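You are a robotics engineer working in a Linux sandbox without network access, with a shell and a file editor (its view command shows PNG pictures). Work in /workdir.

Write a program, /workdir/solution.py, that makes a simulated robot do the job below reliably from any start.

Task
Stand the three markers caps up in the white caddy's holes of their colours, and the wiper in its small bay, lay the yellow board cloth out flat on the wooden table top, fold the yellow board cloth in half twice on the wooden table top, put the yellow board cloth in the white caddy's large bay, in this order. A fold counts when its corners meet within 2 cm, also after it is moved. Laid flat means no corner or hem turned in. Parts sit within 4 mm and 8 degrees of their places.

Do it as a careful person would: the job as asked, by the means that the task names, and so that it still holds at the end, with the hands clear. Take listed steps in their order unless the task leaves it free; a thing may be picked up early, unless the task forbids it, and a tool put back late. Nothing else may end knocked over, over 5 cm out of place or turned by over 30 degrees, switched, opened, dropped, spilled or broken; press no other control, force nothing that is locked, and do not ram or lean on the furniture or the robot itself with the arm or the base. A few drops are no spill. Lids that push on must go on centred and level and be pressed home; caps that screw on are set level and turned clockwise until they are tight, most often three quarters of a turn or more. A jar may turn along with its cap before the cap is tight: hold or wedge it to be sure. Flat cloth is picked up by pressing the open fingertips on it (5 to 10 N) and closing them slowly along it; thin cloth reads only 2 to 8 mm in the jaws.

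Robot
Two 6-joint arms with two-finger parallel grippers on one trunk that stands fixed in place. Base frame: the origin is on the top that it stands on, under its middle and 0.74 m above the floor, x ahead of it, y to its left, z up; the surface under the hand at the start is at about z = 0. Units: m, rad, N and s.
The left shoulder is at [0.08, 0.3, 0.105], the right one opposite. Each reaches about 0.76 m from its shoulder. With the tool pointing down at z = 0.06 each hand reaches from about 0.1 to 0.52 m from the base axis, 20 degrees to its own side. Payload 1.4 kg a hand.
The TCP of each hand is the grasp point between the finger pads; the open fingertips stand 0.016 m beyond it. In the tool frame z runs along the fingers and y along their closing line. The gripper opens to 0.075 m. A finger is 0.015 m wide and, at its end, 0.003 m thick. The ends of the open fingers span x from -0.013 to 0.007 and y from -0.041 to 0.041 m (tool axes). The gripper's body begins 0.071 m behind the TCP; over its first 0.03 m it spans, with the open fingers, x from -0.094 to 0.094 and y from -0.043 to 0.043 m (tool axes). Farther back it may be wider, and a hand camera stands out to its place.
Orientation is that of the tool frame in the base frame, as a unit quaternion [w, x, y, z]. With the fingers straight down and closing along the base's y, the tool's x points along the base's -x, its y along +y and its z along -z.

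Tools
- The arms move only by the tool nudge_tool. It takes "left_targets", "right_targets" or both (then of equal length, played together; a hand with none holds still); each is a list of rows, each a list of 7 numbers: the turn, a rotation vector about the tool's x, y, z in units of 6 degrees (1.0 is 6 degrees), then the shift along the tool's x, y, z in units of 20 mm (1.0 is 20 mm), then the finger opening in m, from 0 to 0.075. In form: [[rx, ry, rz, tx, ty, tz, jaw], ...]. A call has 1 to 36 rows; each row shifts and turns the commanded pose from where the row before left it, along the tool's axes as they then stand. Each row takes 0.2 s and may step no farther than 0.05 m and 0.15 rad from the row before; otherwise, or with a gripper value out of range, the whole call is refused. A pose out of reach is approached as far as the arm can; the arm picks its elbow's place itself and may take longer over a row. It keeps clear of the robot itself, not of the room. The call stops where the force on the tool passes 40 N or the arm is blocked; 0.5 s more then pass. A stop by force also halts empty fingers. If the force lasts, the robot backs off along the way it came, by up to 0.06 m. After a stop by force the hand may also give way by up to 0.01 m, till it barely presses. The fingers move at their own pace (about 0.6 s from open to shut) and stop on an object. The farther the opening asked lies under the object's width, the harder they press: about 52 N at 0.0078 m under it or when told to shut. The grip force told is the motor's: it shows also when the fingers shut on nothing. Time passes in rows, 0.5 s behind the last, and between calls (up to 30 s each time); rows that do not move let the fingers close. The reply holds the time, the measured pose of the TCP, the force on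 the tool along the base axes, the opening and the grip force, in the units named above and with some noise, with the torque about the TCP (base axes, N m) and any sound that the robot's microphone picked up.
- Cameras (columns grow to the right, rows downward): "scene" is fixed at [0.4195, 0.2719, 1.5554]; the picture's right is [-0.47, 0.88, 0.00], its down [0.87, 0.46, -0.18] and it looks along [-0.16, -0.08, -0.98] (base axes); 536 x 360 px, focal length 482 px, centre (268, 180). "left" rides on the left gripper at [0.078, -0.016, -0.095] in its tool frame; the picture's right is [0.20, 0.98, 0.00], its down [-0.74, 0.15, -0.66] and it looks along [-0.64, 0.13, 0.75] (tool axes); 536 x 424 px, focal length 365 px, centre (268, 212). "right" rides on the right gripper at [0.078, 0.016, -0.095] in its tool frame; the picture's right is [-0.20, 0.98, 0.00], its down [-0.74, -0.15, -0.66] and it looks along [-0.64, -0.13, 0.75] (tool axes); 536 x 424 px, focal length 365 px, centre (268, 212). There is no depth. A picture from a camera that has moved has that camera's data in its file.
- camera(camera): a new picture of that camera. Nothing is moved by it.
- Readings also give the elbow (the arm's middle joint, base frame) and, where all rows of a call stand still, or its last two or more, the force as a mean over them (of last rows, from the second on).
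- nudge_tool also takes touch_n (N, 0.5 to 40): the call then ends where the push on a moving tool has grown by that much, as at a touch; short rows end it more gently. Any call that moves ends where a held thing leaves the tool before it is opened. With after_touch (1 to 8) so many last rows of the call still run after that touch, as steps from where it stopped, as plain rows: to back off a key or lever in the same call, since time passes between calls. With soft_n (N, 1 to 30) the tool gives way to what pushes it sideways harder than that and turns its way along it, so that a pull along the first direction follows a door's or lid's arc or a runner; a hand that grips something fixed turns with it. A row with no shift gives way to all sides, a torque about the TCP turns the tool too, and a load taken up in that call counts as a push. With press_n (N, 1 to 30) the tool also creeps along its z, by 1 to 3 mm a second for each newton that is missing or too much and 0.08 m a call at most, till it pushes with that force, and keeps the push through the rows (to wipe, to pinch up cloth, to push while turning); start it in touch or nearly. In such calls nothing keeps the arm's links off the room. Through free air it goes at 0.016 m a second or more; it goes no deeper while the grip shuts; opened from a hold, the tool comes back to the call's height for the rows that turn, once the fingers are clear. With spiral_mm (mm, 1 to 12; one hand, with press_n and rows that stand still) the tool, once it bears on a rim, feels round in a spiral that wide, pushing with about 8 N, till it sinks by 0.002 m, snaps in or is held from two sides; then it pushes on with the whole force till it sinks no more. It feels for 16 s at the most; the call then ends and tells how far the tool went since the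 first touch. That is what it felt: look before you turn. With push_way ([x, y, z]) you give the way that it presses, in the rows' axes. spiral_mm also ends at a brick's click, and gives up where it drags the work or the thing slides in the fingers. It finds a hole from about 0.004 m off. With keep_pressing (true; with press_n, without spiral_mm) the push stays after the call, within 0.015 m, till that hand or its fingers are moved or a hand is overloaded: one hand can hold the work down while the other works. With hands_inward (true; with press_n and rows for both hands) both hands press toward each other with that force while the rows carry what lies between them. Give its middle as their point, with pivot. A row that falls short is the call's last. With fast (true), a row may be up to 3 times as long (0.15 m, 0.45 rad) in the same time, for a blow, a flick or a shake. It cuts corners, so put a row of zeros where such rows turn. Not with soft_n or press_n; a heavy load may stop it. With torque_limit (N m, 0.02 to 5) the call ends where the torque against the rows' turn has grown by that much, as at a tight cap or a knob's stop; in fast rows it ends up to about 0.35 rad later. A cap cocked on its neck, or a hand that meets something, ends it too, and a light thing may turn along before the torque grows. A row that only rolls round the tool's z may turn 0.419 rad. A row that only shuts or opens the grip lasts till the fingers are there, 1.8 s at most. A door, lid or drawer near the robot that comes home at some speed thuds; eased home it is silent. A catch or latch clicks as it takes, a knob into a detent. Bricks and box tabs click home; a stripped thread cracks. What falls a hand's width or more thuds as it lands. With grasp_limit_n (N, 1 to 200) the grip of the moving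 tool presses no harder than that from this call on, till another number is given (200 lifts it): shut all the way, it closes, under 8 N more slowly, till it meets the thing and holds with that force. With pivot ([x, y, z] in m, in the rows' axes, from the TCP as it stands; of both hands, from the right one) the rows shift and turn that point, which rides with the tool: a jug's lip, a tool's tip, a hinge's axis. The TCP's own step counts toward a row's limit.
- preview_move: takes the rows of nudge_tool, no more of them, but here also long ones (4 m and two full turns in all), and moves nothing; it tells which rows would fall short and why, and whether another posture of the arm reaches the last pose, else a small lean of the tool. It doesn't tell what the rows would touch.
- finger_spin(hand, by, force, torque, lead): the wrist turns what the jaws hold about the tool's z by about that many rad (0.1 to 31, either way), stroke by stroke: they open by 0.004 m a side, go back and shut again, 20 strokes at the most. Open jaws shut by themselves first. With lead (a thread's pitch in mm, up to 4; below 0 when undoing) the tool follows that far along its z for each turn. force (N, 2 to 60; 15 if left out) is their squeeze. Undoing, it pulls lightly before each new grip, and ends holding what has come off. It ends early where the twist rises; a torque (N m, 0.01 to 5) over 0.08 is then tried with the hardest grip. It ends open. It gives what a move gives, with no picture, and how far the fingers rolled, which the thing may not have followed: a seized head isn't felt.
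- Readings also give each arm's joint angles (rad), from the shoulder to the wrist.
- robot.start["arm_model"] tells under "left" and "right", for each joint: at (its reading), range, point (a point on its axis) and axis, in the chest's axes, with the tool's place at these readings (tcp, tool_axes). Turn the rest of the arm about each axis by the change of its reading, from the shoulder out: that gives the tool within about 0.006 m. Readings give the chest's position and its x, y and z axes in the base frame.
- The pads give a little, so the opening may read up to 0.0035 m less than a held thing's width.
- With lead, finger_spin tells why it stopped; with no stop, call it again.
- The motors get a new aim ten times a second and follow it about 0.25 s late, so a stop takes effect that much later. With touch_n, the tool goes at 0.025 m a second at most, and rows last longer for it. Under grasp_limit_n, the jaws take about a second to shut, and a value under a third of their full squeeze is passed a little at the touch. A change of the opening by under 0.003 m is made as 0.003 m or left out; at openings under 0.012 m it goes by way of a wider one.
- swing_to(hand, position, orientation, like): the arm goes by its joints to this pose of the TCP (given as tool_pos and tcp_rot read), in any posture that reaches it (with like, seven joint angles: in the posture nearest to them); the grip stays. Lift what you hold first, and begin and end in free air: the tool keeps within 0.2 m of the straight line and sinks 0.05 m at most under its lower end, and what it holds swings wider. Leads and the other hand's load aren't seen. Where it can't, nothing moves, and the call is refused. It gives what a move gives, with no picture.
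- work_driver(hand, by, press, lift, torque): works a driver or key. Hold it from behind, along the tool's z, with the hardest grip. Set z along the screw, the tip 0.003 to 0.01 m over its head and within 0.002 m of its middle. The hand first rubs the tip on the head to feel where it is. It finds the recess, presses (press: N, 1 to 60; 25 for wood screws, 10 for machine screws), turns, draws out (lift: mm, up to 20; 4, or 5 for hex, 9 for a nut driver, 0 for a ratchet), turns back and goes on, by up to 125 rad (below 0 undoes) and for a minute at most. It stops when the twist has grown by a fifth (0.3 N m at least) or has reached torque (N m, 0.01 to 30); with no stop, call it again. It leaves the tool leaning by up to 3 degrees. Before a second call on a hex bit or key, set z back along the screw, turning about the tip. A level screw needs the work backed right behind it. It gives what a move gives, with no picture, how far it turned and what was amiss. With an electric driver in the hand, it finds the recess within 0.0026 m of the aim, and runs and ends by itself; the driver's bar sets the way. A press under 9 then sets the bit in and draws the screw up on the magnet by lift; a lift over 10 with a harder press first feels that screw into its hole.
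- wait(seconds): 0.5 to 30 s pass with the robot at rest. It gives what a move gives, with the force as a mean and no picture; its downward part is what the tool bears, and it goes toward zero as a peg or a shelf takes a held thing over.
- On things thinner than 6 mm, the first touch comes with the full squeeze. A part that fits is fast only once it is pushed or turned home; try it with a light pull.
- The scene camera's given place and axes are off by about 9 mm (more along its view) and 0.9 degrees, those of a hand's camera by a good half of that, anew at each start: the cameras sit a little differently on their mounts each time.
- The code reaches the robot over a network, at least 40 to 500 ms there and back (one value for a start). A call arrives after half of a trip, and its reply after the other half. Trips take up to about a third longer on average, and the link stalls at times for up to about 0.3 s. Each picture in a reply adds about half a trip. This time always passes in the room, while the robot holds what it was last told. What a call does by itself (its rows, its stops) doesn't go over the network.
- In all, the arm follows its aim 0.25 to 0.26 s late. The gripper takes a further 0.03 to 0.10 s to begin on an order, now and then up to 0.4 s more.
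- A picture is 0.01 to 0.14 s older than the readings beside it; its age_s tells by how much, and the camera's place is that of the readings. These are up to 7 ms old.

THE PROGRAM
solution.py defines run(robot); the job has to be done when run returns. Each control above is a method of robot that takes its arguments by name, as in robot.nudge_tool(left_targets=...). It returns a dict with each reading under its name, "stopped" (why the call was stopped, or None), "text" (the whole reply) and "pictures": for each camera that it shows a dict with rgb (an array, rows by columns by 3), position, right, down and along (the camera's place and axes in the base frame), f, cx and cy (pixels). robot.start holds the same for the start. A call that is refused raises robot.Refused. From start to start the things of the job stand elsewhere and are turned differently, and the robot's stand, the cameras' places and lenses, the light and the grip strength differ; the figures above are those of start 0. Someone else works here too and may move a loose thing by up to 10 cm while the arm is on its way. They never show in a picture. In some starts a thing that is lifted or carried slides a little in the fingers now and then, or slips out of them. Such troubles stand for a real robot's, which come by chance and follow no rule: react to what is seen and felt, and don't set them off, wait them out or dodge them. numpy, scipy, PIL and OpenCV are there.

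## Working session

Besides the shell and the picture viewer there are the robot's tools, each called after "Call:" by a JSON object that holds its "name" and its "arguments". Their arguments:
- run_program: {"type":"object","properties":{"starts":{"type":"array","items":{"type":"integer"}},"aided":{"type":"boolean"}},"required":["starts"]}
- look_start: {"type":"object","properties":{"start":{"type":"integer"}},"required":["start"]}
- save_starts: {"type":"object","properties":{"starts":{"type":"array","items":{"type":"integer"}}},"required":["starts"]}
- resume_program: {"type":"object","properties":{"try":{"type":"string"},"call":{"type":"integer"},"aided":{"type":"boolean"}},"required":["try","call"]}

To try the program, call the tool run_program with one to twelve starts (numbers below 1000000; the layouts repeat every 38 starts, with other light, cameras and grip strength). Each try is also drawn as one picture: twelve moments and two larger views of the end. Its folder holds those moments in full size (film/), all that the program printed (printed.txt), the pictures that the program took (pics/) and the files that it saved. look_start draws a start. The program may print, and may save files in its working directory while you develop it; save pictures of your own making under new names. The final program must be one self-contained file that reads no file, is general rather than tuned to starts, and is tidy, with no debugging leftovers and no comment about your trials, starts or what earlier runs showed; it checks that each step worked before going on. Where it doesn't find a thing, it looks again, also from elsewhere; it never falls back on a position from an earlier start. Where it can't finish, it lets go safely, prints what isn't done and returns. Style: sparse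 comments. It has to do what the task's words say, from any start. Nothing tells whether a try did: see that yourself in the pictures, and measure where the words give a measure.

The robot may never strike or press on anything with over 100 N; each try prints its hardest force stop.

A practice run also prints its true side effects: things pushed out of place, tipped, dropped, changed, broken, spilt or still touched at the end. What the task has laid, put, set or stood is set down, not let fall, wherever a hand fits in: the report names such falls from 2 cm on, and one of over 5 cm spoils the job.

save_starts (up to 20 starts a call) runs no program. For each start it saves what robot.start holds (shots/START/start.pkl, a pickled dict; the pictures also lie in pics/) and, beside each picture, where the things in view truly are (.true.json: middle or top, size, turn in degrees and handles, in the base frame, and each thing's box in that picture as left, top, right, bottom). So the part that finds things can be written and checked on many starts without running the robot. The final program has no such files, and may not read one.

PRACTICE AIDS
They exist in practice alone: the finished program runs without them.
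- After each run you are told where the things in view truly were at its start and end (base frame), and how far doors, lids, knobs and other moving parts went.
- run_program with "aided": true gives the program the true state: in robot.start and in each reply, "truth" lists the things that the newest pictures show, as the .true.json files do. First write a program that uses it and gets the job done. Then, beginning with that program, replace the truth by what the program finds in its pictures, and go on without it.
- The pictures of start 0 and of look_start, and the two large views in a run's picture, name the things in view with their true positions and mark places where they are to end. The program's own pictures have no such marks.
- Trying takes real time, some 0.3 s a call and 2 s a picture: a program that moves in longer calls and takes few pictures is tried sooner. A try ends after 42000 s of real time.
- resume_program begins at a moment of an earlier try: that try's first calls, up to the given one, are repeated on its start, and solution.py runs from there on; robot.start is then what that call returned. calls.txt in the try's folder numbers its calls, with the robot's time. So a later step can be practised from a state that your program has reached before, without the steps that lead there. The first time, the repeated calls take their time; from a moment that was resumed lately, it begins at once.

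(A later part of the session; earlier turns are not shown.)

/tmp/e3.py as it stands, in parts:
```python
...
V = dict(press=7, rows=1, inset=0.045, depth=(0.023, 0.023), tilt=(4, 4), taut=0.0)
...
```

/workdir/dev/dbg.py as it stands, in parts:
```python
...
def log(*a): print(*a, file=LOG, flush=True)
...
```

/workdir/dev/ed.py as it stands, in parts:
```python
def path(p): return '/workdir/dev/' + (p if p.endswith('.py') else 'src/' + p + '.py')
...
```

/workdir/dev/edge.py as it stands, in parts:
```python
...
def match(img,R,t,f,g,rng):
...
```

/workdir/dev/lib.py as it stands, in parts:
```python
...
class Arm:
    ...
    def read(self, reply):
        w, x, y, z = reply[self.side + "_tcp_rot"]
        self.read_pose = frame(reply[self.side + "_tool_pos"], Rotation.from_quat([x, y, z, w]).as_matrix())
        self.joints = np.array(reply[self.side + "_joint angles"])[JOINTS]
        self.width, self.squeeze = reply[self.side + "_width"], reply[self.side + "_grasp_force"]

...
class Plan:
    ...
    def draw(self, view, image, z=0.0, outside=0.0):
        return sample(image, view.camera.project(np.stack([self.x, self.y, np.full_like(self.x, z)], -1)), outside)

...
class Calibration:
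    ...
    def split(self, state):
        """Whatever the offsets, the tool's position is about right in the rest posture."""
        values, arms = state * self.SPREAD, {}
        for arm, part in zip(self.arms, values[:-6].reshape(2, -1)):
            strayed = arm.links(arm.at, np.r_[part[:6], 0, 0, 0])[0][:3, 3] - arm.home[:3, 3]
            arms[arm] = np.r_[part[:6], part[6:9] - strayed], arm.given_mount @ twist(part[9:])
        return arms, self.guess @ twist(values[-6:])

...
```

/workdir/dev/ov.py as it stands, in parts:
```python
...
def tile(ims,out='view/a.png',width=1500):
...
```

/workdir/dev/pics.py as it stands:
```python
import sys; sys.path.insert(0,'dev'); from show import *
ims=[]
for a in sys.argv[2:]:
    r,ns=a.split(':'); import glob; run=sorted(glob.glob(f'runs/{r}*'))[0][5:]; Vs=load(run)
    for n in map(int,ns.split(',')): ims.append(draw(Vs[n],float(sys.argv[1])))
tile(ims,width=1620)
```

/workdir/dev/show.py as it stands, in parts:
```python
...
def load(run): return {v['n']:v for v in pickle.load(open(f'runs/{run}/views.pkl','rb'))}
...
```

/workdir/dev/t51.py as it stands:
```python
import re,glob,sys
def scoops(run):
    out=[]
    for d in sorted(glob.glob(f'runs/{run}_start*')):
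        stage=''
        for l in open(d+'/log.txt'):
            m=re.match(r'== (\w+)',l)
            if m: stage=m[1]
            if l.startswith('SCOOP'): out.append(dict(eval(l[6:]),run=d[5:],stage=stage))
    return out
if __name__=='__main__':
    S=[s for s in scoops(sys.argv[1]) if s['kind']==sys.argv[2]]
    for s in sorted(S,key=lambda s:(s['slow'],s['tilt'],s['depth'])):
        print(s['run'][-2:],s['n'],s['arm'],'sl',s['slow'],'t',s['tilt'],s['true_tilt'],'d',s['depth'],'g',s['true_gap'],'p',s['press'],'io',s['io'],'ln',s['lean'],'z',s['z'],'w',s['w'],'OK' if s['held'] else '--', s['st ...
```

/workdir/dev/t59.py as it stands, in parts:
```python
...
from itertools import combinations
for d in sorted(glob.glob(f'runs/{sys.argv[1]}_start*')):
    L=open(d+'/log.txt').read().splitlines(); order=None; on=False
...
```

Call:
{"name": "resume_program", "arguments": {"try": "080_start114", "call": 307, "aided": true}}

```text
start 114: the program ran to its end; ended at 545 s after 32 calls; force stops 0; side effects: none; picture: runs/082_start114/film.png
truly, at the start (base frame, m): red board marker middle [0.282, 0.277, 0.01], turned 80.0 degrees; green board marker middle [0.368, 0.357, 0.01], turned 111.0 degrees; blue board marker middle [0.403, 0.426, 0.01], turned 84.0 degrees; orange board wiper middle [0.375, 0.5, 0.015], turned 173.0 degrees; yellow board cloth middle [0.189, 0.436, 0.018], its own corners [[0.189, 0.353, 0.001], [0.083, 0.466, 0.002], [0.147, 0.486, 0.019], [0.291, 0.414, 0.001]], 29% lying open; wooden table top top [0.151, 0.035, 0.0], turned 90.0 degrees; white caddy's large bay top [0.36, 0.665, 0.005], turned 90.0 degrees; blue t-shirt middle [0.267, -0.162, 0.025], its own corners (two of the hem, then the upper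 outer ends) [[0.353, -0.161, 0.002], [0.269, -0.129, 0.014], [0.29, -0.261, 0.001], [0.283, -0.088, 0.001]], the middle of its top edge [0.201, -0.249, 0.003], 19% lying open; folded blue t-shirt middle [0.315, -0.532, 0.031], turned 91.0 degrees; folded blue t-shirt middle [0.307, -0.537, 0.01], turned 89.0 degrees; white caddy middle [0.303, 0.665, 0.025], turned 90.0 degrees
truly, at the end (base frame, m): red board marker middle [0.173, 0.605, 0.072], turned 5.0 degrees; green board marker middle [0.173, 0.663, 0.072], turned 0.0 degrees; blue board marker middle [0.173, 0.723, 0.072], turned 5.0 degrees; orange board wiper middle [0.232, 0.665, 0.02], turned -90.0 degrees; yellow board cloth middle [0.369, 0.089, 0.018], its own corners [[0.391, 0.124, 0.001], [0.425, 0.006, 0.001], [0.401, 0.013, 0.001], [0.377, 0.103, 0.001]], 21% lying open; wooden table top top [0.151, 0.035, 0.0], turned 90.0 degrees; white caddy's large bay top [0.361, 0.665, 0.005], turned 90.0 degrees; blue t-shirt middle [0.267, -0.162, 0.025], its own corners (two of the hem, then the upper outer ends) [[0.353, -0.161, 0.002], [0.269, -0.129, 0.014], [0.29, -0.261, 0.001], [0.283, -0.088, 0.001]], the middle of its top edge [0.201, -0.249, 0.003], 19% lying open; folded blue t-shirt middle [0.315, -0.532, 0.031], turned 91.0 degrees; folded blue t-shirt middle [0.307, -0.537, 0.01], turned 89.0 degrees
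corners [[457, 271, 9], [473, -25, 2], [471, -25, 1], [456, 272, 4]]
down 312 tips [314, 102, 19] w35.9 [[0, 0, 0], [0, 0, 0], [0, 0, 0], [0, 0, 0]]
slid 314 tips [353, 111, 18] w35.9 [[0, 0, -1], [-1, 0, 0], [-1, 0, 0], [0, 0, -1]]
shut 317 tips [358, 108, 7] w2.3 [[-1, 0, -1], [-2, 0, 0], [-1, -1, 0], [-1, 0, -1]]
half 319 tips [363, 107, 92] w2.3 [[-28, -18, -6], [-43, 7, 1], [-42, 6, 0], [-27, -18, -3]]
up 321 tips [357, 107, 152] w2.3 [[-62, -79, -8], [-71, 55, 0], [-72, 53, 0], [-62, -85, -3]]
landed 324 tips [355, 148, 25] w2.3 [[-66, -147, -8], [-48, 32, -1], [-70, 39, 0], [-79, -169, -3]]
free 327 tips [306, 145, 17] w12.2 [[-66, -147, -8], [-48, 31, -1], [-70, 38, 0], [-79, -169, -3]]
RESULT [[0, 0, 0], [34, -118, 0], [10, -111, 0], [-14, -21, 0]] max 123 [177, 64, 163, 116]
```

```bash
cd /workdir; grep camera runs/081_start114/log.txt | awk '{printf "%s%s ", $1, substr($3,1,1)}'; python3 dev/pics.py 1 081_start114:313,315,317,320,322,327,331,335,333 2>&1 | tail -2
```

```text
305s 308l 309l 313l 315l 317l 320l 322l 323l 325l 327l 331l 333l 335l 
```

View /workdir/view/a.png

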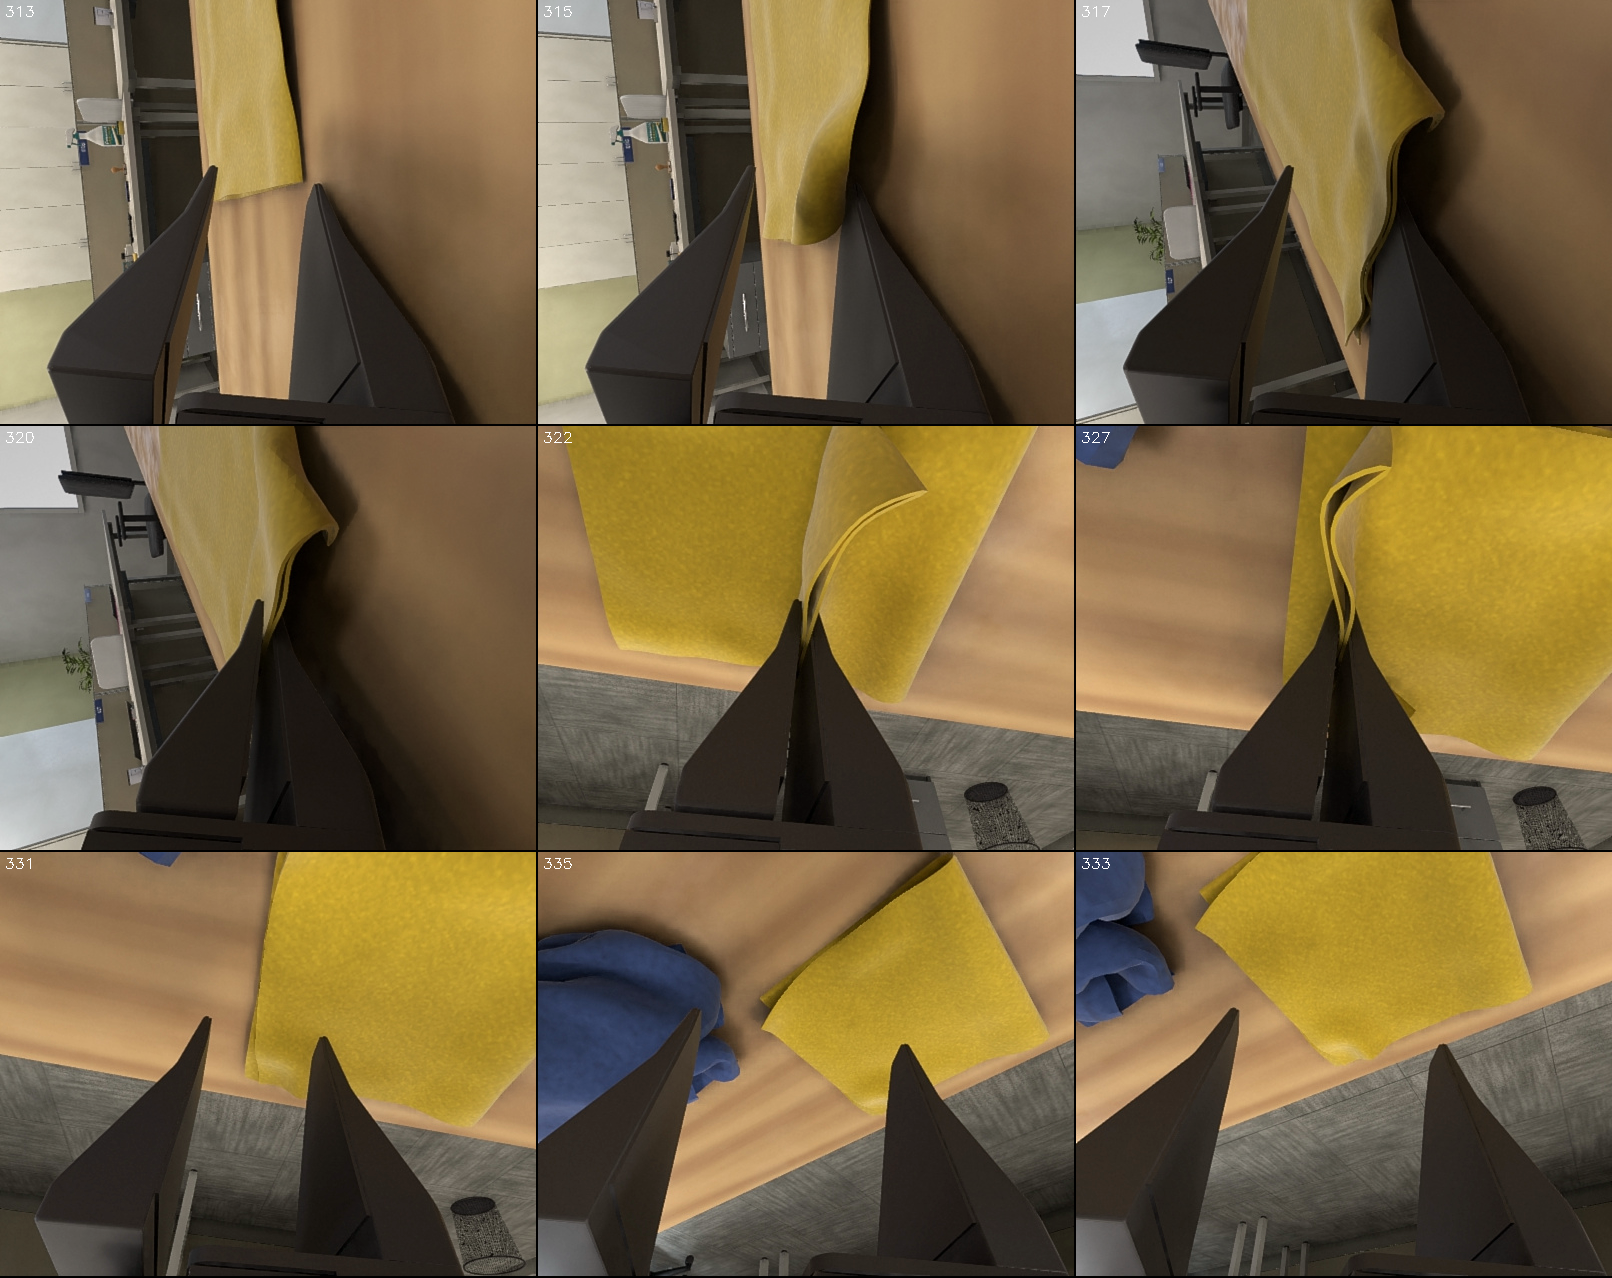

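```bash
cd /workdir; cat > dev/t76.py <<'E'
import re,glob,sys,numpy as np,collections
G=collections.defaultdict(list)
for d in sorted(sum([glob.glob(f'runs/{r}_start*') for r in sys.argv[1].split(',')],[])):
    for l in open(d+'/log.txt'):
        if l.startswith('SCOOP'):
            s=eval(l[6:]); G[(s['kind'],s['arm'],'far' if s['io']<-.3 else 'near' if s['io']>.3 else 'side',s['depth'])].append(s)
for k in sorted(G):
    S=G[k]
    if len(S)>=4: print(k,len(S),'held %.2f'%np.mean([s['held'] for s in S]),*['%s %.1f+-%.1f'%(n,np.mean([s[n] for s in S]),np.std([s[n] for s in S])) for n in ('true_tilt','true_gap','z','lean')],'w',np.histogram([s['w'] for s in S],[-1,.15,.9,1.3,1.6,1.9,2.3,9])[0])
E
python3 dev/t76.py 080,075,062,061; python3 dev/t51.py 058 one 2>&1 | head -40
```

```text
('fold_again', 'l', 'side', 23) 70 held 1.00 true_tilt 4.7+-0.1 true_gap 8.8+-1.0 z 0.5+-0.6 lean 0.0+-0.0 w [ 0  0  0  0 14 36 20]
('fold_once', 'l', 'near', 16) 85 held 0.88 true_tilt 2.7+-0.2 true_gap 9.7+-0.8 z 3.4+-1.0 lean 16.6+-0.5 w [10  7  2 10 54  2  0]
('fold_once', 'l', 'near', 20) 10 held 0.80 true_tilt 2.7+-0.1 true_gap 9.1+-0.8 z 3.7+-1.4 lean 16.2+-0.4 w [2 0 0 1 4 2 1]
('fold_once', 'r', 'near', 16) 75 held 0.93 true_tilt 2.7+-0.2 true_gap 9.7+-0.8 z 2.0+-1.0 lean 16.3+-0.4 w [ 5  5  2 15 45  3  0]
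('fold_once', 'r', 'near', 20) 6 held 1.00 true_tilt 2.7+-0.1 true_gap 9.0+-0.9 z 2.2+-0.8 lean 16.8+-0.4 w [0 1 0 1 1 3 0]
('fold_once', 'r', 'side', 16) 10 held 1.00 true_tilt 2.8+-0.1 true_gap 9.3+-0.7 z 2.6+-0.8 lean 16.0+-0.0 w [0 1 0 1 7 1 0]
('spread', 'l', 'far', 21) 238 held 0.96 true_tilt 2.7+-0.2 true_gap 8.1+-1.1 z 0.7+-0.8 lean 16.6+-0.5 w [ 10   4   2  26 142  53   1]
('spread', 'l', 'far', 25) 10 held 1.00 true_tilt 2.6+-0.2 true_gap 8.2+-0.6 z -0.0+-1.3 lean 16.3+-0.5 w [0 0 0 0 3 6 1]
('spread', 'l', 'near', 21) 88 held 0.90 true_tilt 2.7+-0.2 true_gap 8.6+-2.2 z 7.0+-12.3 lean 16.6+-0.5 w [ 9  1  1  7 36 20 14]
('spread', 'l', 'near', 25) 7 held 0.29 true_tilt 2.6+-0.2 true_gap 8.5+-0.8 z 29.7+-21.7 lean 16.7+-0.5 w [5 0 0 0 1 1 0]
('spread', 'l', 'near', 29) 5 held 0.20 true_tilt 2.7+-0.2 true_gap 9.7+-1.2 z 33.0+-14.8 lean 17.0+-0.0 w [4 0 0 0 0 1 0]
('spread', 'r', 'far', 21) 233 held 0.87 true_tilt 2.6+-0.4 true_gap 8.8+-1.7 z -0.1+-1.1 lean 20.0+-5.0 w [31 13  3 38 81 64  3]
('spread', 'r', 'far', 25) 31 held 0.94 true_tilt 2.4+-0.4 true_gap 9.1+-1.5 z -0.1+-1.0 lean 20.4+-6.0 w [ 2  0  1  1  9 15  3]
('spread', 'r', 'near', 21) 57 held 0.88 true_tilt 2.8+-0.3 true_gap 8.3+-1.3 z 5.9+-10.5 lean 16.4+-0.5 w [ 7  0  0  4 20 16 10]
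('spread', 'r', 'near', 25) 7 held 0.43 true_tilt 2.9+-0.2 true_gap 8.0+-0.6 z 23.0+-17.4 lean 16.7+-0.5 w [4 0 0 0 0 1 2]
('spread', 'r', 'near', 29) 4 held 0.00 true_tilt 3.0+-0.1 true_gap 6.9+-0.7 z 30.8+-7.8 lean 17.0+-0.0 w [4 0 0 0 0 0 0]
('spread', 'r', 'side', 21) 36 held 0.94 true_tilt 2.9+-0.4 true_gap 8.0+-1.8 z 4.4+-5.1 lean 16.6+-0.9 w [ 2  0  0  3  9 11 11]
('stow', 'l', 'near', 25) 13 held 0.92 true_tilt 9.2+-0.1 true_gap 11.7+-1.4 z 3.0+-0.7 lean 0.0+-0.0 w [1 0 0 0 0 4 8]
('unfurl', 'l', 'far', 21) 223 held 0.93 true_tilt 2.8+-0.2 true_gap 8.0+-1.3 z 1.1+-5.1 lean 0.0+-0.0 w [ 15   6   3  20 127  46   6]
('unfurl', 'l', 'far', 22) 8 held 0.75 true_tilt 0.2+-0.2 true_gap 21.1+-0.7 z 4.8+-1.0 lean 0.0+-0.0 w [2 0 0 1 1 3 1]
('unfurl', 'l', 'far', 25) 14 held 0.79 true_tilt 2.5+-0.8 true_gap 9.1+-5.2 z 8.6+-16.2 lean 0.1+-0.3 w [3 0 0 0 5 3 3]
('unfurl', 'l', 'far', 28) 199 held 0.95 true_tilt 3.4+-0.3 true_gap 8.1+-1.3 z 2.0+-2.6 lean 0.0+-0.2 w [ 9  0  1  4 42 69 74]
('unfurl', 'l', 'far', 32) 9 held 0.78 true_tilt 3.2+-0.3 true_gap 9.0+-1.7 z 3.7+-2.8 lean 0.0+-0.0 w [2 0 0 1 0 1 4]
('unfurl', 'l', 'near', 28) 25 held 0.92 true_tilt 4.0+-0.7 true_gap 7.4+-1.5 z 5.8+-7.2 lean 0.1+-0.3 w [ 2  0  0  0  1  7 15]
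('unfurl', 'l', 'side', 18) 26 held 0.42 true_tilt 0.0+-0.2 true_gap 18.0+-0.7 z 5.2+-2.1 lean 0.2+-1.0 w [15  0  0  2  3  2  4]
('unfurl', 'l', 'side', 22) 15 held 0.47 true_tilt 0.2+-0.2 true_gap 21.6+-0.6 z 5.2+-1.7 lean 0.0+-0.0 w [8 0 0 1 2 1 3]
('unfurl', 'l', 'side', 28) 36 held 1.00 true_tilt 3.5+-0.2 true_gap 8.2+-1.2 z 1.9+-1.7 lean 0.0+-0.0 w [ 0  0  0  1  8 17  9]
47 375 r sl 0 t 1.5 1.5 d 16 g 6.3 p 5 io 0.72 ln 10 z -0.6 w 1.7 OK 
47 335 r sl 0 t 1.5 1.2 d 20 g 3.8 p 5 io 0.78 ln 0 z 0.5 w 0.0 -- 
48 304 r sl 0 t 1.5 0.9 d 24 g 9.2 p 12 io -0.8 ln 21 z 1.3 w 1.8 OK 
52 401 l sl 0 t 1.5 1.7 d 24 g 3.1 p 12 io 0.08 ln 0 z 0.4 w 2.4 OK 
48 252 l sl 0 t 1.5 1.2 d 28 g 3.3 p 12 io 0.12 ln 0 z -1.6 w 2.2 OK 
49 348 l sl 0 t 1.5 1.4 d 28 g 2.6 p 12 io -0.06 ln 0 z 0.6 w 0.0 -- 
51 366 l sl 0 t 1.5 1.8 d 28 g 8.0 p 12 io -0.09 ln 0 z -0.1 w 2.2 OK 
51 380 l sl 0 t 1.5 1.3 d 28 g 2.7 p 12 io -0.09 ln 0 z 0.9 w 0.0 -- 
56 243 l sl 0 t 1.5 1.6 d 28 g 0.6 p 5 io -0.12 ln 0 z 1.6 w 0.8 -- 
48 279 l sl 0 t 1.5 1.8 d 34 g 3.4 p 12 io -0.95 ln 16 z -1.0 w 2.2 OK 
46 266 l sl 0 t 2.5 2.8 d 20 g 8.2 p 12 io 0.25 ln 0 z -0.4 w 1.7 OK 
48 265 r sl 0 t 2.5 2.5 d 24 g 10.1 p 5 io 0.76 ln 0 z 0.8 w 2.2 OK 
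48 265 l sl 0 t 2.5 2.1 d 28 g 9.5 p 5 io 0.08 ln 0 z -1.3 w 2.0 OK 
52 415 l sl 0 t 2.5 2.3 d 28 g 8.3 p 5 io 0.06 ln 0 z 0.0 w 1.8 OK 
46 266 r sl 0 t 2.5 2.7 d 34 g 4.1 p 12 io 0.7 ln 0 z 0.5 w 2.3 OK 
47 348 r sl 0 t 2.5 2.5 d 34 g 2.5 p 5 io 0.78 ln 0 z 1.4 w 0.0 -- 
53 298 r sl 0 t 2.5 2.4 d 34 g 9.7 p 12 io 0.56 ln 10 z 1.9 w 2.2 OK 
53 327 l sl 0 t 2.5 2.6 d 34 g 4.4 p 5 io -0.94 ln 14 z 0.0 w 2.2 OK 
48 279 r sl 0 t 3.5 3.1 d 16 g 11.6 p 12 io 0.69 ln 0 z -0.1 w 0.0 -- 
56 195 r sl 0 t 3.5 3.8 d 16 g 8.7 p 12 io 0.92 ln 0 z 1.4 w 0.4 -- 
48 292 l sl 0 t 3.5 2.8 d 20 g 9.8 p 5 io -0.98 ln 16 z -0.9 w 2.0 OK 
47 335 l sl 0 t 3.5 3.4 d 24 g 2.4 p 5 io 0.21 ln 0 z 1.6 w 1.7 OK 
47 348 l sl 0 t 3.5 3.3 d 24 g 3.6 p 5 io 0.17 ln 0 z 1.3 w 1.7 OK 
51 366 r sl 0 t 3.5 3.5 d 24 g 5.8 p 12 io 0.98 ln 0 z -0.9 w 2.2 OK 
52 415 r sl 0 t 3.5 3.9 d 28 g 7.0 p 5 io -0.77 ln 20 z -0.5 w 2.2 OK 
47 375 l sl 0 t 3.5 3.8 d 34 g 1.6 p 5 io 0.15 ln 0 z 2.4 w 2.0 OK 
52 401 r sl 0 t 3.5 3.6 d 34 g 7.1 p 12 io 0.66 ln 0 z -1.2 w 2.2 OK 
53 298 l sl 0 t 3.5 3.6 d 34 g 3.8 p 12 io 0.2 ln 0 z -0.1 w 1.9 OK 
49 348 r sl 0 t 5.0 5.1 d 24 g 8.6 p 12 io 0.96 ln 0 z 0.6 w 1.6 OK 
49 335 l sl 0 t 5.0 5.0 d 28 g 6.6 p 5 io -0.08 ln 0 z 2.2 w 1.0 OK 
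51 380 r sl 0 t 5.0 5.1 d 34 g 8.6 p 12 io 0.94 ln 0 z -0.3 w 1.9 OK 
49 335 r sl 0 t 6.5 6.5 d 16 g 4.6 p 5 io 0.96 ln 0 z 1.0 w 0.0 -- 
49 379 l sl 0 t 6.5 6.6 d 16 g 4.1 p 12 io -1.0 ln 16 z 0.4 w 1.6 OK 
56 195 l sl 0 t 6.5 6.4 d 16 g 7.0 p 12 io -0.14 ln 0 z 1.2 w 0.8 -- 
56 243 r sl 0 t 6.5 6.0 d 20 g 6.6 p 5 io -0.59 ln 17 z 1.2 w 1.7 OK 
48 292 r sl 0 t 6.5 7.0 d 24 g 8.2 p 5 io 0.69 ln 0 z 1.6 w 1.5 OK 
48 252 r sl 0 t 6.5 6.4 d 34 g 9.8 p 12 io 0.74 ln 0 z 2.2 w 0.9 -- 
53 327 r sl 0 t 6.5 7.4 d 34 g 9.6 p 5 io -0.79 ln 41 z 10.1 w 0.0 -- 
56 234 r sl 5 t 1.5 1.4 d 16 g 6.0 p 5 io -0.59 ln 16 z 0.8 w 0.0 -- 
47 362 l sl 5 t 1.5 1.6 d 24 g 0.4 p 12 io 0.14 ln 0 z 1.5 w 0.0 -- 
```

```bash
cd /workdir; cat dev/show.py | head -50; ls -la runs/061_start7*/views.pkl runs/062_start8*/views.pkl runs/060_start6*/views.pkl 2>/dev/null | head -30; grep -c 'TRUTH closed' runs/06[012]_start*/log.txt | head -40 | tr '\n' ' '; df -h /workdir | tail -1
```

```text
# usage: show.py run scale n1 n2 ...   (call numbers of pictures; overlays the last fit of each model)
import sys,pickle; sys.path.insert(0,'dev'); import lib; from lib import *; from ov import tile
def load(run): return {v['n']:v for v in pickle.load(open(f'runs/{run}/views.pkl','rb'))}
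def mkview(run,v,arms={}):
    if v['side'] is None: return View(v['picture'],None,v['cast'])
    A=Arm(v['side'],pickle.load(open(f'runs/{run}/start.pkl','rb'))); A.read(v['reply']); A.offsets=np.r_[v['offsets'],0,0,0][:9]; A.mount=v['mount']
    return View(v['picture'],A,v['cast'])
def draw(v,scale,fits=None):
    rgb=v['picture']['rgb']; g=min(2.0,200/np.percentile(rgb,98))
    im=cv2.resize(np.clip(rgb*g,0,255).astype(np.uint8),None,fx=scale,fy=scale,interpolation=cv2.INTER_CUBIC if scale>1 else cv2.INTER_AREA)
    for name,cp,pose,share in {f[0]:f for f in (v['fits'] if fits is None else fits)}.values():
        cam=Camera(cp,v['picture'])
        for p in cam.project(apply(pose,getattr(lib,name)(apply(inverse(pose),cam.position))[0])):
            cv2.circle(im,tuple(np.round((p+0.5)*scale-0.5).astype(int).tolist()),1,(255,0,255),-1)
    cv2.putText(im,str(v['n']),(4,16),0,0.5,(255,255,255),1); return im
if __name__=='__main__':
    V=load(sys.argv[1]); tile([draw(V[int(n)],float(sys.argv[2])) for n in sys.argv[3:]],width=1620)
def top(run, ns, box=(0.05,0.55,-0.1,0.55), scale=2, z=0.002):
    V=load(run); vs=[mkview(run,V[n]) for n in ns]; o=Outline(vs,z); tot=0; W=1e-9
    for v in vs:
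        e=v.camera.position; w=(TABLE.draw(v,v.clear,z)>0.99)/((TABLE.x-e[0])**2+(TABLE.y-e[1])**2+e[2]**2)**4
        tot=tot+w[...,None]*TABLE.draw(v,v.picture['rgb'],z); W=W+w
    im=cv2.resize(np.clip(tot/W[...,None]*1.2,0,255).astype(np.uint8),None,fx=scale,fy=scale)
    for p,s in zip(TABLE.to_cells(o.points),o.seen): cv2.circle(im,tuple(np.round((p+.5)*scale-.5).astype(int).tolist()),0,(0,255,0) if s else (255,0,0),-1)
    a,b=(TABLE.to_cells([[box[0],box[2]],[box[1],box[3]]])*scale).astype(int)
    return np.ascontiguousarray(im[a[1]:b[1],a[0]:b[0]].transpose(1,0,2)[::-1,::-1]),o
-rw-r--r-- 1 agent agent 27761267 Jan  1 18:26 runs/062_start82/views.pkl
-rw-r--r-- 1 agent agent 31665811 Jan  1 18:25 runs/062_start83/views.pkl
-rw-r--r-- 1 agent agent 26392370 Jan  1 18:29 runs/062_start84/views.pkl
-rw-r--r-- 1 agent agent 25903119 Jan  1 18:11 runs/062_start85/views.pkl
-rw-r--r-- 1 agent agent 24019835 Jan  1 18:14 runs/062_start86/views.pkl
-rw-r--r-- 1 agent agent 26415421 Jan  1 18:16 runs/062_start87/views.pkl
runs/060_start58/log.txt:4 runs/060_start59/log.txt:8 runs/060_start60/log.txt:13 runs/060_start61/log.txt:21 runs/060_start62/log.txt:14 runs/060_start63/log.txt:17 runs/060_start64/log.txt:10 runs/060_start65/log.txt:9 runs/060_start66/log.txt:14 runs/060_start67/log.txt:16 runs/060_start68/log.txt:14 runs/060_start69/log.txt:22 runs/061_start70/log.txt:9 runs/061_start71/log.txt:9 runs/061_start72/log.txt:11 runs/061_start73/log.txt:9 runs/061_start74/log.txt:10 runs/061_start75/log.txt:7 runs/061_start76/log.txt:10 runs/061_start77/log.txt:7 runs/061_start78/log.txt:10 runs/061_start79/log.txt:11 runs/061_start80/log.txt:15 runs/061_start81/log.txt:9 runs/062_start82/log.txt:34 runs/062_start83/log.txt:32 runs/062_start84/log.txt:29 runs/062_start85/log.txt:22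 runs/062_start86/log.txt:24 runs/062_start87/log.txt:21 runs/062_start88/log.txt:21 runs/062_start89/log.txt:18 runs/062_start90/log.txt:28 runs/062_start91/log.txt:17 runs/062_start92/log.txt:14 runs/062_start93/log.txt:25 /dev/vda        252G  8.0G   74G  10% /
```

```bash
cd /workdir; cat > dev/t77.py <<'E'
# crops of the hand pictures just after scoops: kind filter
import sys,re,glob; sys.path.insert(0,'dev'); from show import *
ims=[]
for d in sorted(glob.glob(f'runs/{sys.argv[1]}_start*')):
    try: V=load(d[5:])
    except Exception: continue
    L=open(d+'/log.txt').read().splitlines(); last={}
    for i,l in enumerate(L):
        m=re.match(r'(\d+) camera (l|r)',l)
        if m: last[m[2]]=int(m[1])
        if l.startswith('SCOOP'):
            s=eval(l[6:]); where='far' if s['io']<-.3 else 'near'
            if s['held'] and (s['kind'],where)==tuple(sys.argv[2].split(',')) and s['n']-last.get(s['arm'],0)<3 and last[s['arm']] in V and len(ims)<int(sys.argv[3]):
                im=draw(V[last[s['arm']]],1)[20:250,150:390].copy(); cv2.putText(im,'%s %s%d d%d w%.1f'%(d[-2:],s['arm'],s['n'],s['depth'],s['w']),(2,14),0,.45,(255,255,255),1); ims.append(im)
tile(ims,width=1700)
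E
python3 dev/t77.py 062 spread,far 21; cp view/a.png view/b.png; python3 dev/t77.py 062 fold_once,near 21
```

```text
(no output)
```

View /workdir/view/b.png

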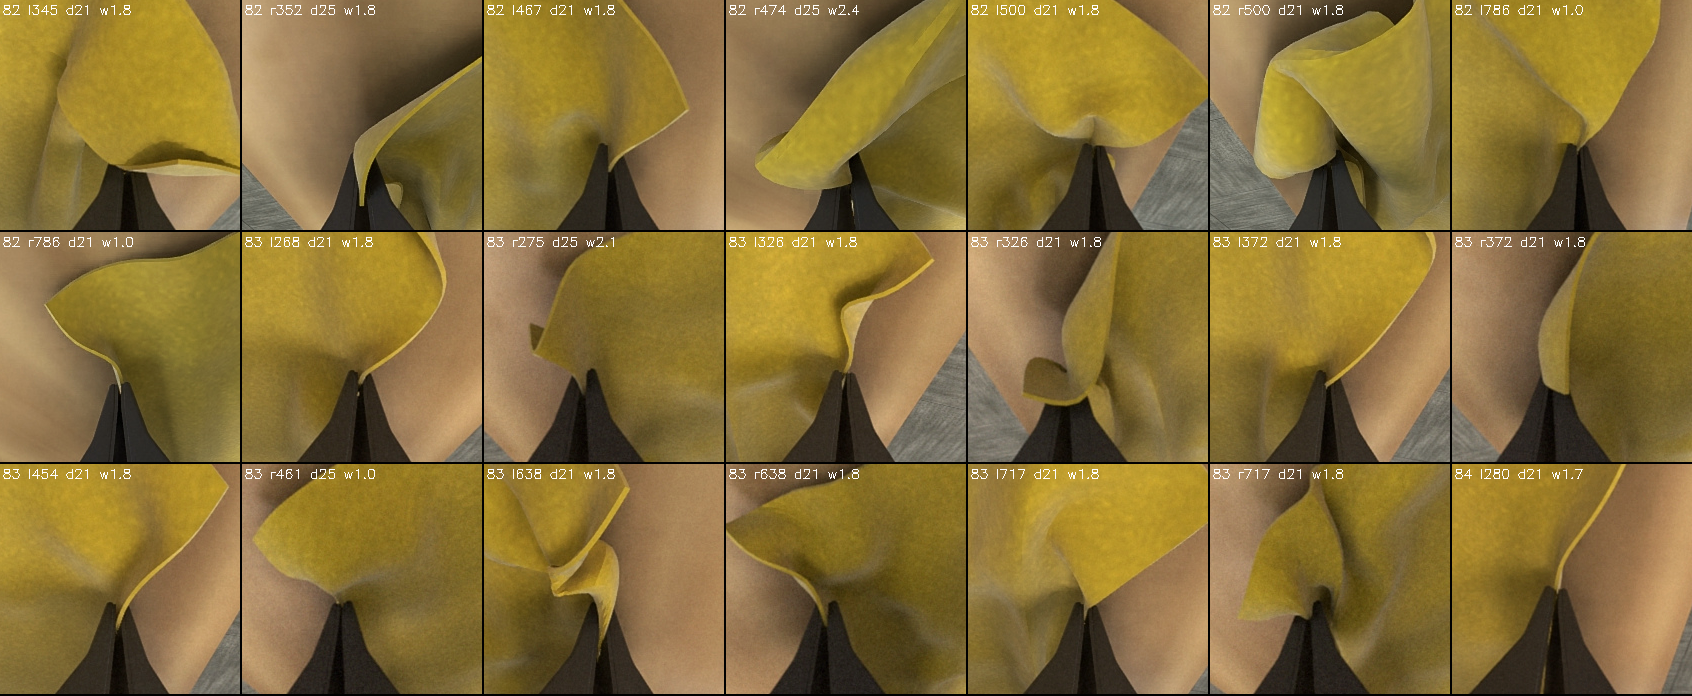

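View /workdir/view/a.png

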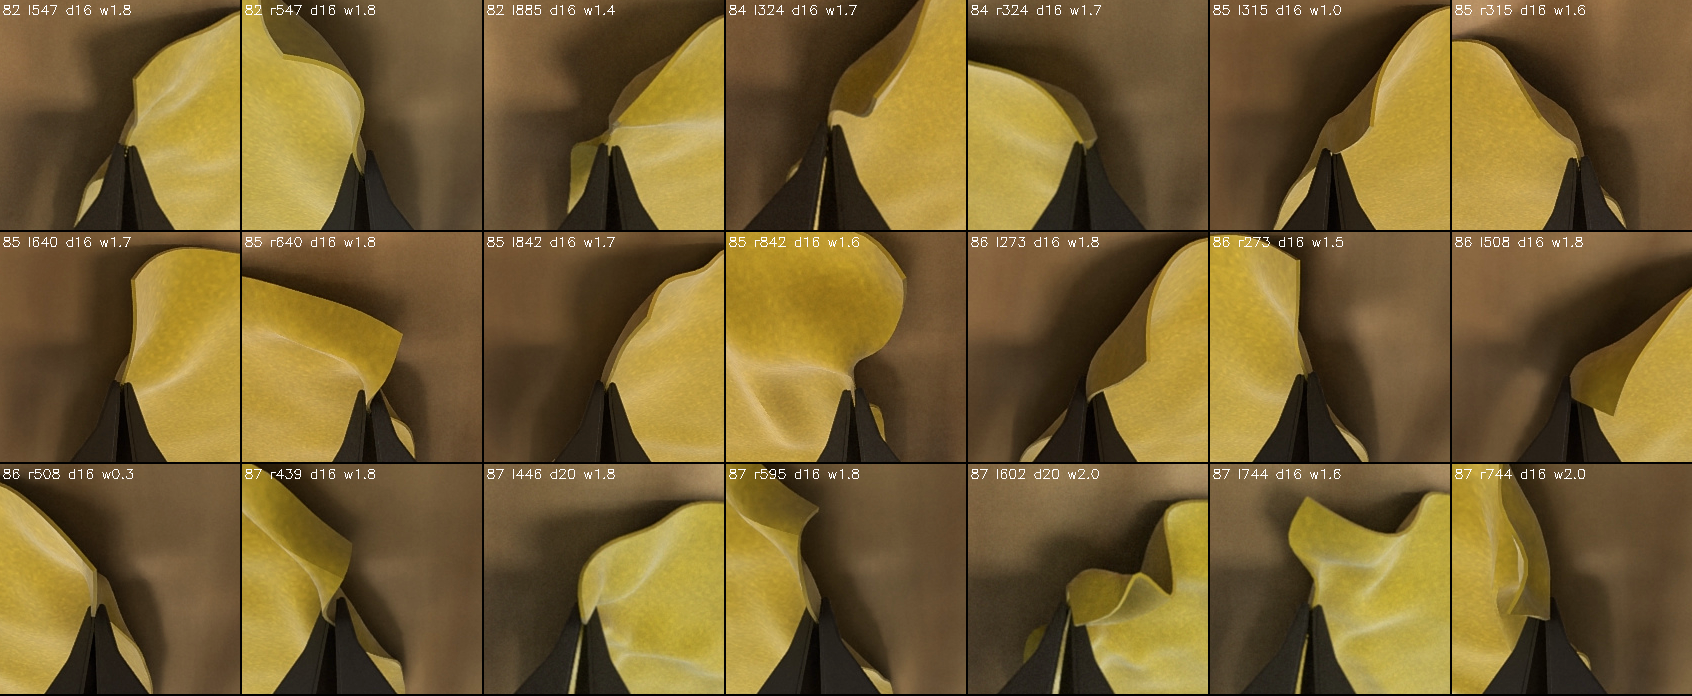

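```bash
cd /workdir; cat > dev/t78.py <<'E'
# per re-lay: hold's distance from the weak corner, and that corner's height afterwards
import re,glob,sys,numpy as np
rows=[]
for d in sorted(sum([glob.glob(f'runs/{r}_start*') for r in sys.argv[1].split(',')],[])):
    cur=None; before=None; prev={}
    for l in open(d+'/log.txt'):
        if l.startswith('== spread'): cur=dict(p=[],s={},b=before,call=int(l.split()[3]))
        elif l.startswith('== ') and not l.startswith('== lay'): cur=None
        m=re.match(r'  sight (\[.*?\]) (\[.*\])',l)
        if m and cur: cur['p'].append(np.add(eval(m[1]),eval(m[2])))
        if l.startswith('SCOOP') and cur: s=eval(l[6:]); cur['s'][s['arm']]=s
        m=re.match(r'\s*TRUTH measured (.*)',l)
        if m and eval(m[1]):
            C,o,_=eval(m[1]); C=np.array(C)
            if cur and cur['b'] is not None and len(cur['s'])==2 and o>.93:
                B,ob=cur['b']
                for k in range(4):
                    ds=[np.linalg.norm((p-B[k])[:2]) for p in cur['p']]; i=int(np.argmin(ds))
                    if ds[i]<75 and C[k,0]<300:
                        arm='l' if C[k,1]>120 else 'r'; s=cur['s'][arm]
                        rows.append((k%2,'far' if B[k,0]>330 else 'near',arm,int(ds[i]),s['depth'],s['w'],B[k,2],C[k,2],prev.get(k,-1),d[5:8]+'s'+d.split('start')[1],cur['call'])); prev[k]=C[k,2]
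            before=(C,o); cur=None
for weak in (1,0):
  for side in ('far','near'):
    for arm in 'lr':
        R=[r for r in rows if r[:3]==(weak,side,arm)]; print('weak' if weak else 'strong',side,arm,len(R),np.histogram([r[7] for r in R],[-9,7,14,21,99])[0])
        if weak and side=='far':
            for fresh in (1,0): print('   ','first' if fresh else 'again',' '.join('%d:%s%d'%(r[3],'' if fresh else '%d>'%r[8],r[7]) for r in sorted(R,key=lambda r:r[3]) if (r[8]<0)==fresh))
        if weak and side=='near': print('   ',' '.join('%d:%d>%d'%(r[3],r[6],r[7]) for r in sorted(R,key=lambda r:r[3])))
E
python3 dev/t78.py 080,075,062,061
```

```text
weak far l 104 [31 11 18 44]
    first 26:14 32:1 33:13 36:1 36:9 39:2 40:18 42:13 42:11 43:4 44:15 44:26 45:2 45:12 45:5 45:27 45:3 46:22 46:15 46:1 46:18 46:14 47:25 47:10 47:5 47:25 47:26 48:3 48:1 48:21 49:14 49:30 49:1 52:23 52:1 56:16 58:16 61:1 61:7 62:6 62:3 64:31
    again 29:12>1 32:4>3 36:2>14 37:22>26 38:13>4 39:3>22 40:26>11 40:29>29 40:16>14 41:6>16 41:26>1 41:4>29 42:1>1 42:10>22 42:28>27 42:29>19 42:27>26 42:15>1 43:18>22 43:26>27 43:25>27 43:27>31 44:22>2 44:22>30 44:27>28 45:24>24 46:1>3 46:1>28 46:30>29 46:29>30 46:23>24 46:24>24 46:15>16 46:26>24 47:3>19 47:14>4 47:19>27 47:27>25 47:1>2 47:24>23 47:23>22 48:25>21 48:14>24 48:24>24 48:24>19 49:7>1 49:5>18 49:28>28 49:27>27 49:22>24 50:1>1 50:1>1 50:20>30 51:27>26 51:1>1 52:16>25 60:17>1 61:1>9 61:2>14 63:3>7 64:6>10 65:1>24
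weak far r 94 [27 13 30 24]
    first 39:6 40:24 41:23 41:19 42:18 42:1 42:11 42:15 43:20 43:1 43:1 43:19 44:1 44:1 44:12 44:1 45:1 45:22 46:1 46:6 46:15 47:21 48:1 48:9 48:15 50:3 52:14 53:6 56:1
    again 18:1>17 29:1>1 39:1>1 39:19>19 39:22>25 39:26>28 40:17>15 40:25>16 40:19>19 40:11>1 40:15>7 40:14>10 40:6>20 40:30>22 40:25>26 40:26>26 41:24>25 41:28>26 42:16>20 42:20>22 42:22>19 42:3>1 42:1>15 42:1>12 42:24>1 42:1>14 43:7>23 43:31>17 43:3>17 43:21>8 43:8>9 43:9>11 43:17>14 43:28>4 43:14>18 44:1>2 44:22>26 44:15>20 44:25>25 44:21>1 45:5>14 45:21>25 45:11>25 46:1>7 46:9>1 46:17>21 46:14>14 46:21>27 46:27>25 47:1>1 47:2>19 47:14>14 48:21>21 49:16>1 49:19>22 49:11>21 49:15>17 49:1>21 50:21>17 50:1>11 51:25>14 51:13>4 52:21>1 53:1>11 53:6>13
weak near l 13 [8 1 3 1]
    23:1>4 29:17>12 36:2>1 37:4>1 38:26>16 39:26>23 39:13>14 40:13>14 49:1>1 50:1>1 50:1>1 55:1>1 62:3>2
weak near r 19 [15  3  1  0]
    19:1>1 36:22>4 39:19>2 41:4>3 41:8>1 41:1>1 42:1>1 42:4>4 43:11>9 43:1>4 43:4>1 43:4>5 44:1>1 44:12>15 45:4>1 49:5>9 49:3>1 54:24>6 59:10>12
strong far l 94 [77 16  0  1]
strong far r 103 [80 18  4  1]
strong near l 19 [17  2  0  0]
strong near r 14 [11  3  0  0]
```

```bash
cd /workdir; cp -r dev/src dev/old/src_080; cat dev/ed.py; python3 - <<'E'
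import sys; sys.path.insert(0,'dev'); from ed import *
import inspect; print(inspect.signature(sub), inspect.signature(between))
E
```

```text
def path(p): return '/workdir/dev/' + (p if p.endswith('.py') else 'src/' + p + '.py')
def sub(p,a,b):
    p=path(p); s=open(p).read(); assert s.count(a)==1,(p,a,s.count(a)); open(p,'w').write(s.replace(a,b))
def between(p,a,b,new):
    p=path(p); s=open(p).read(); assert s.count(a)==1,(p,a,s.count(a)); i=s.index(a); j=s.index(b,i) if b else len(s); open(p,'w').write(s[:i]+new+s[j:])
(p, a, b) (p, a, b, new)
```

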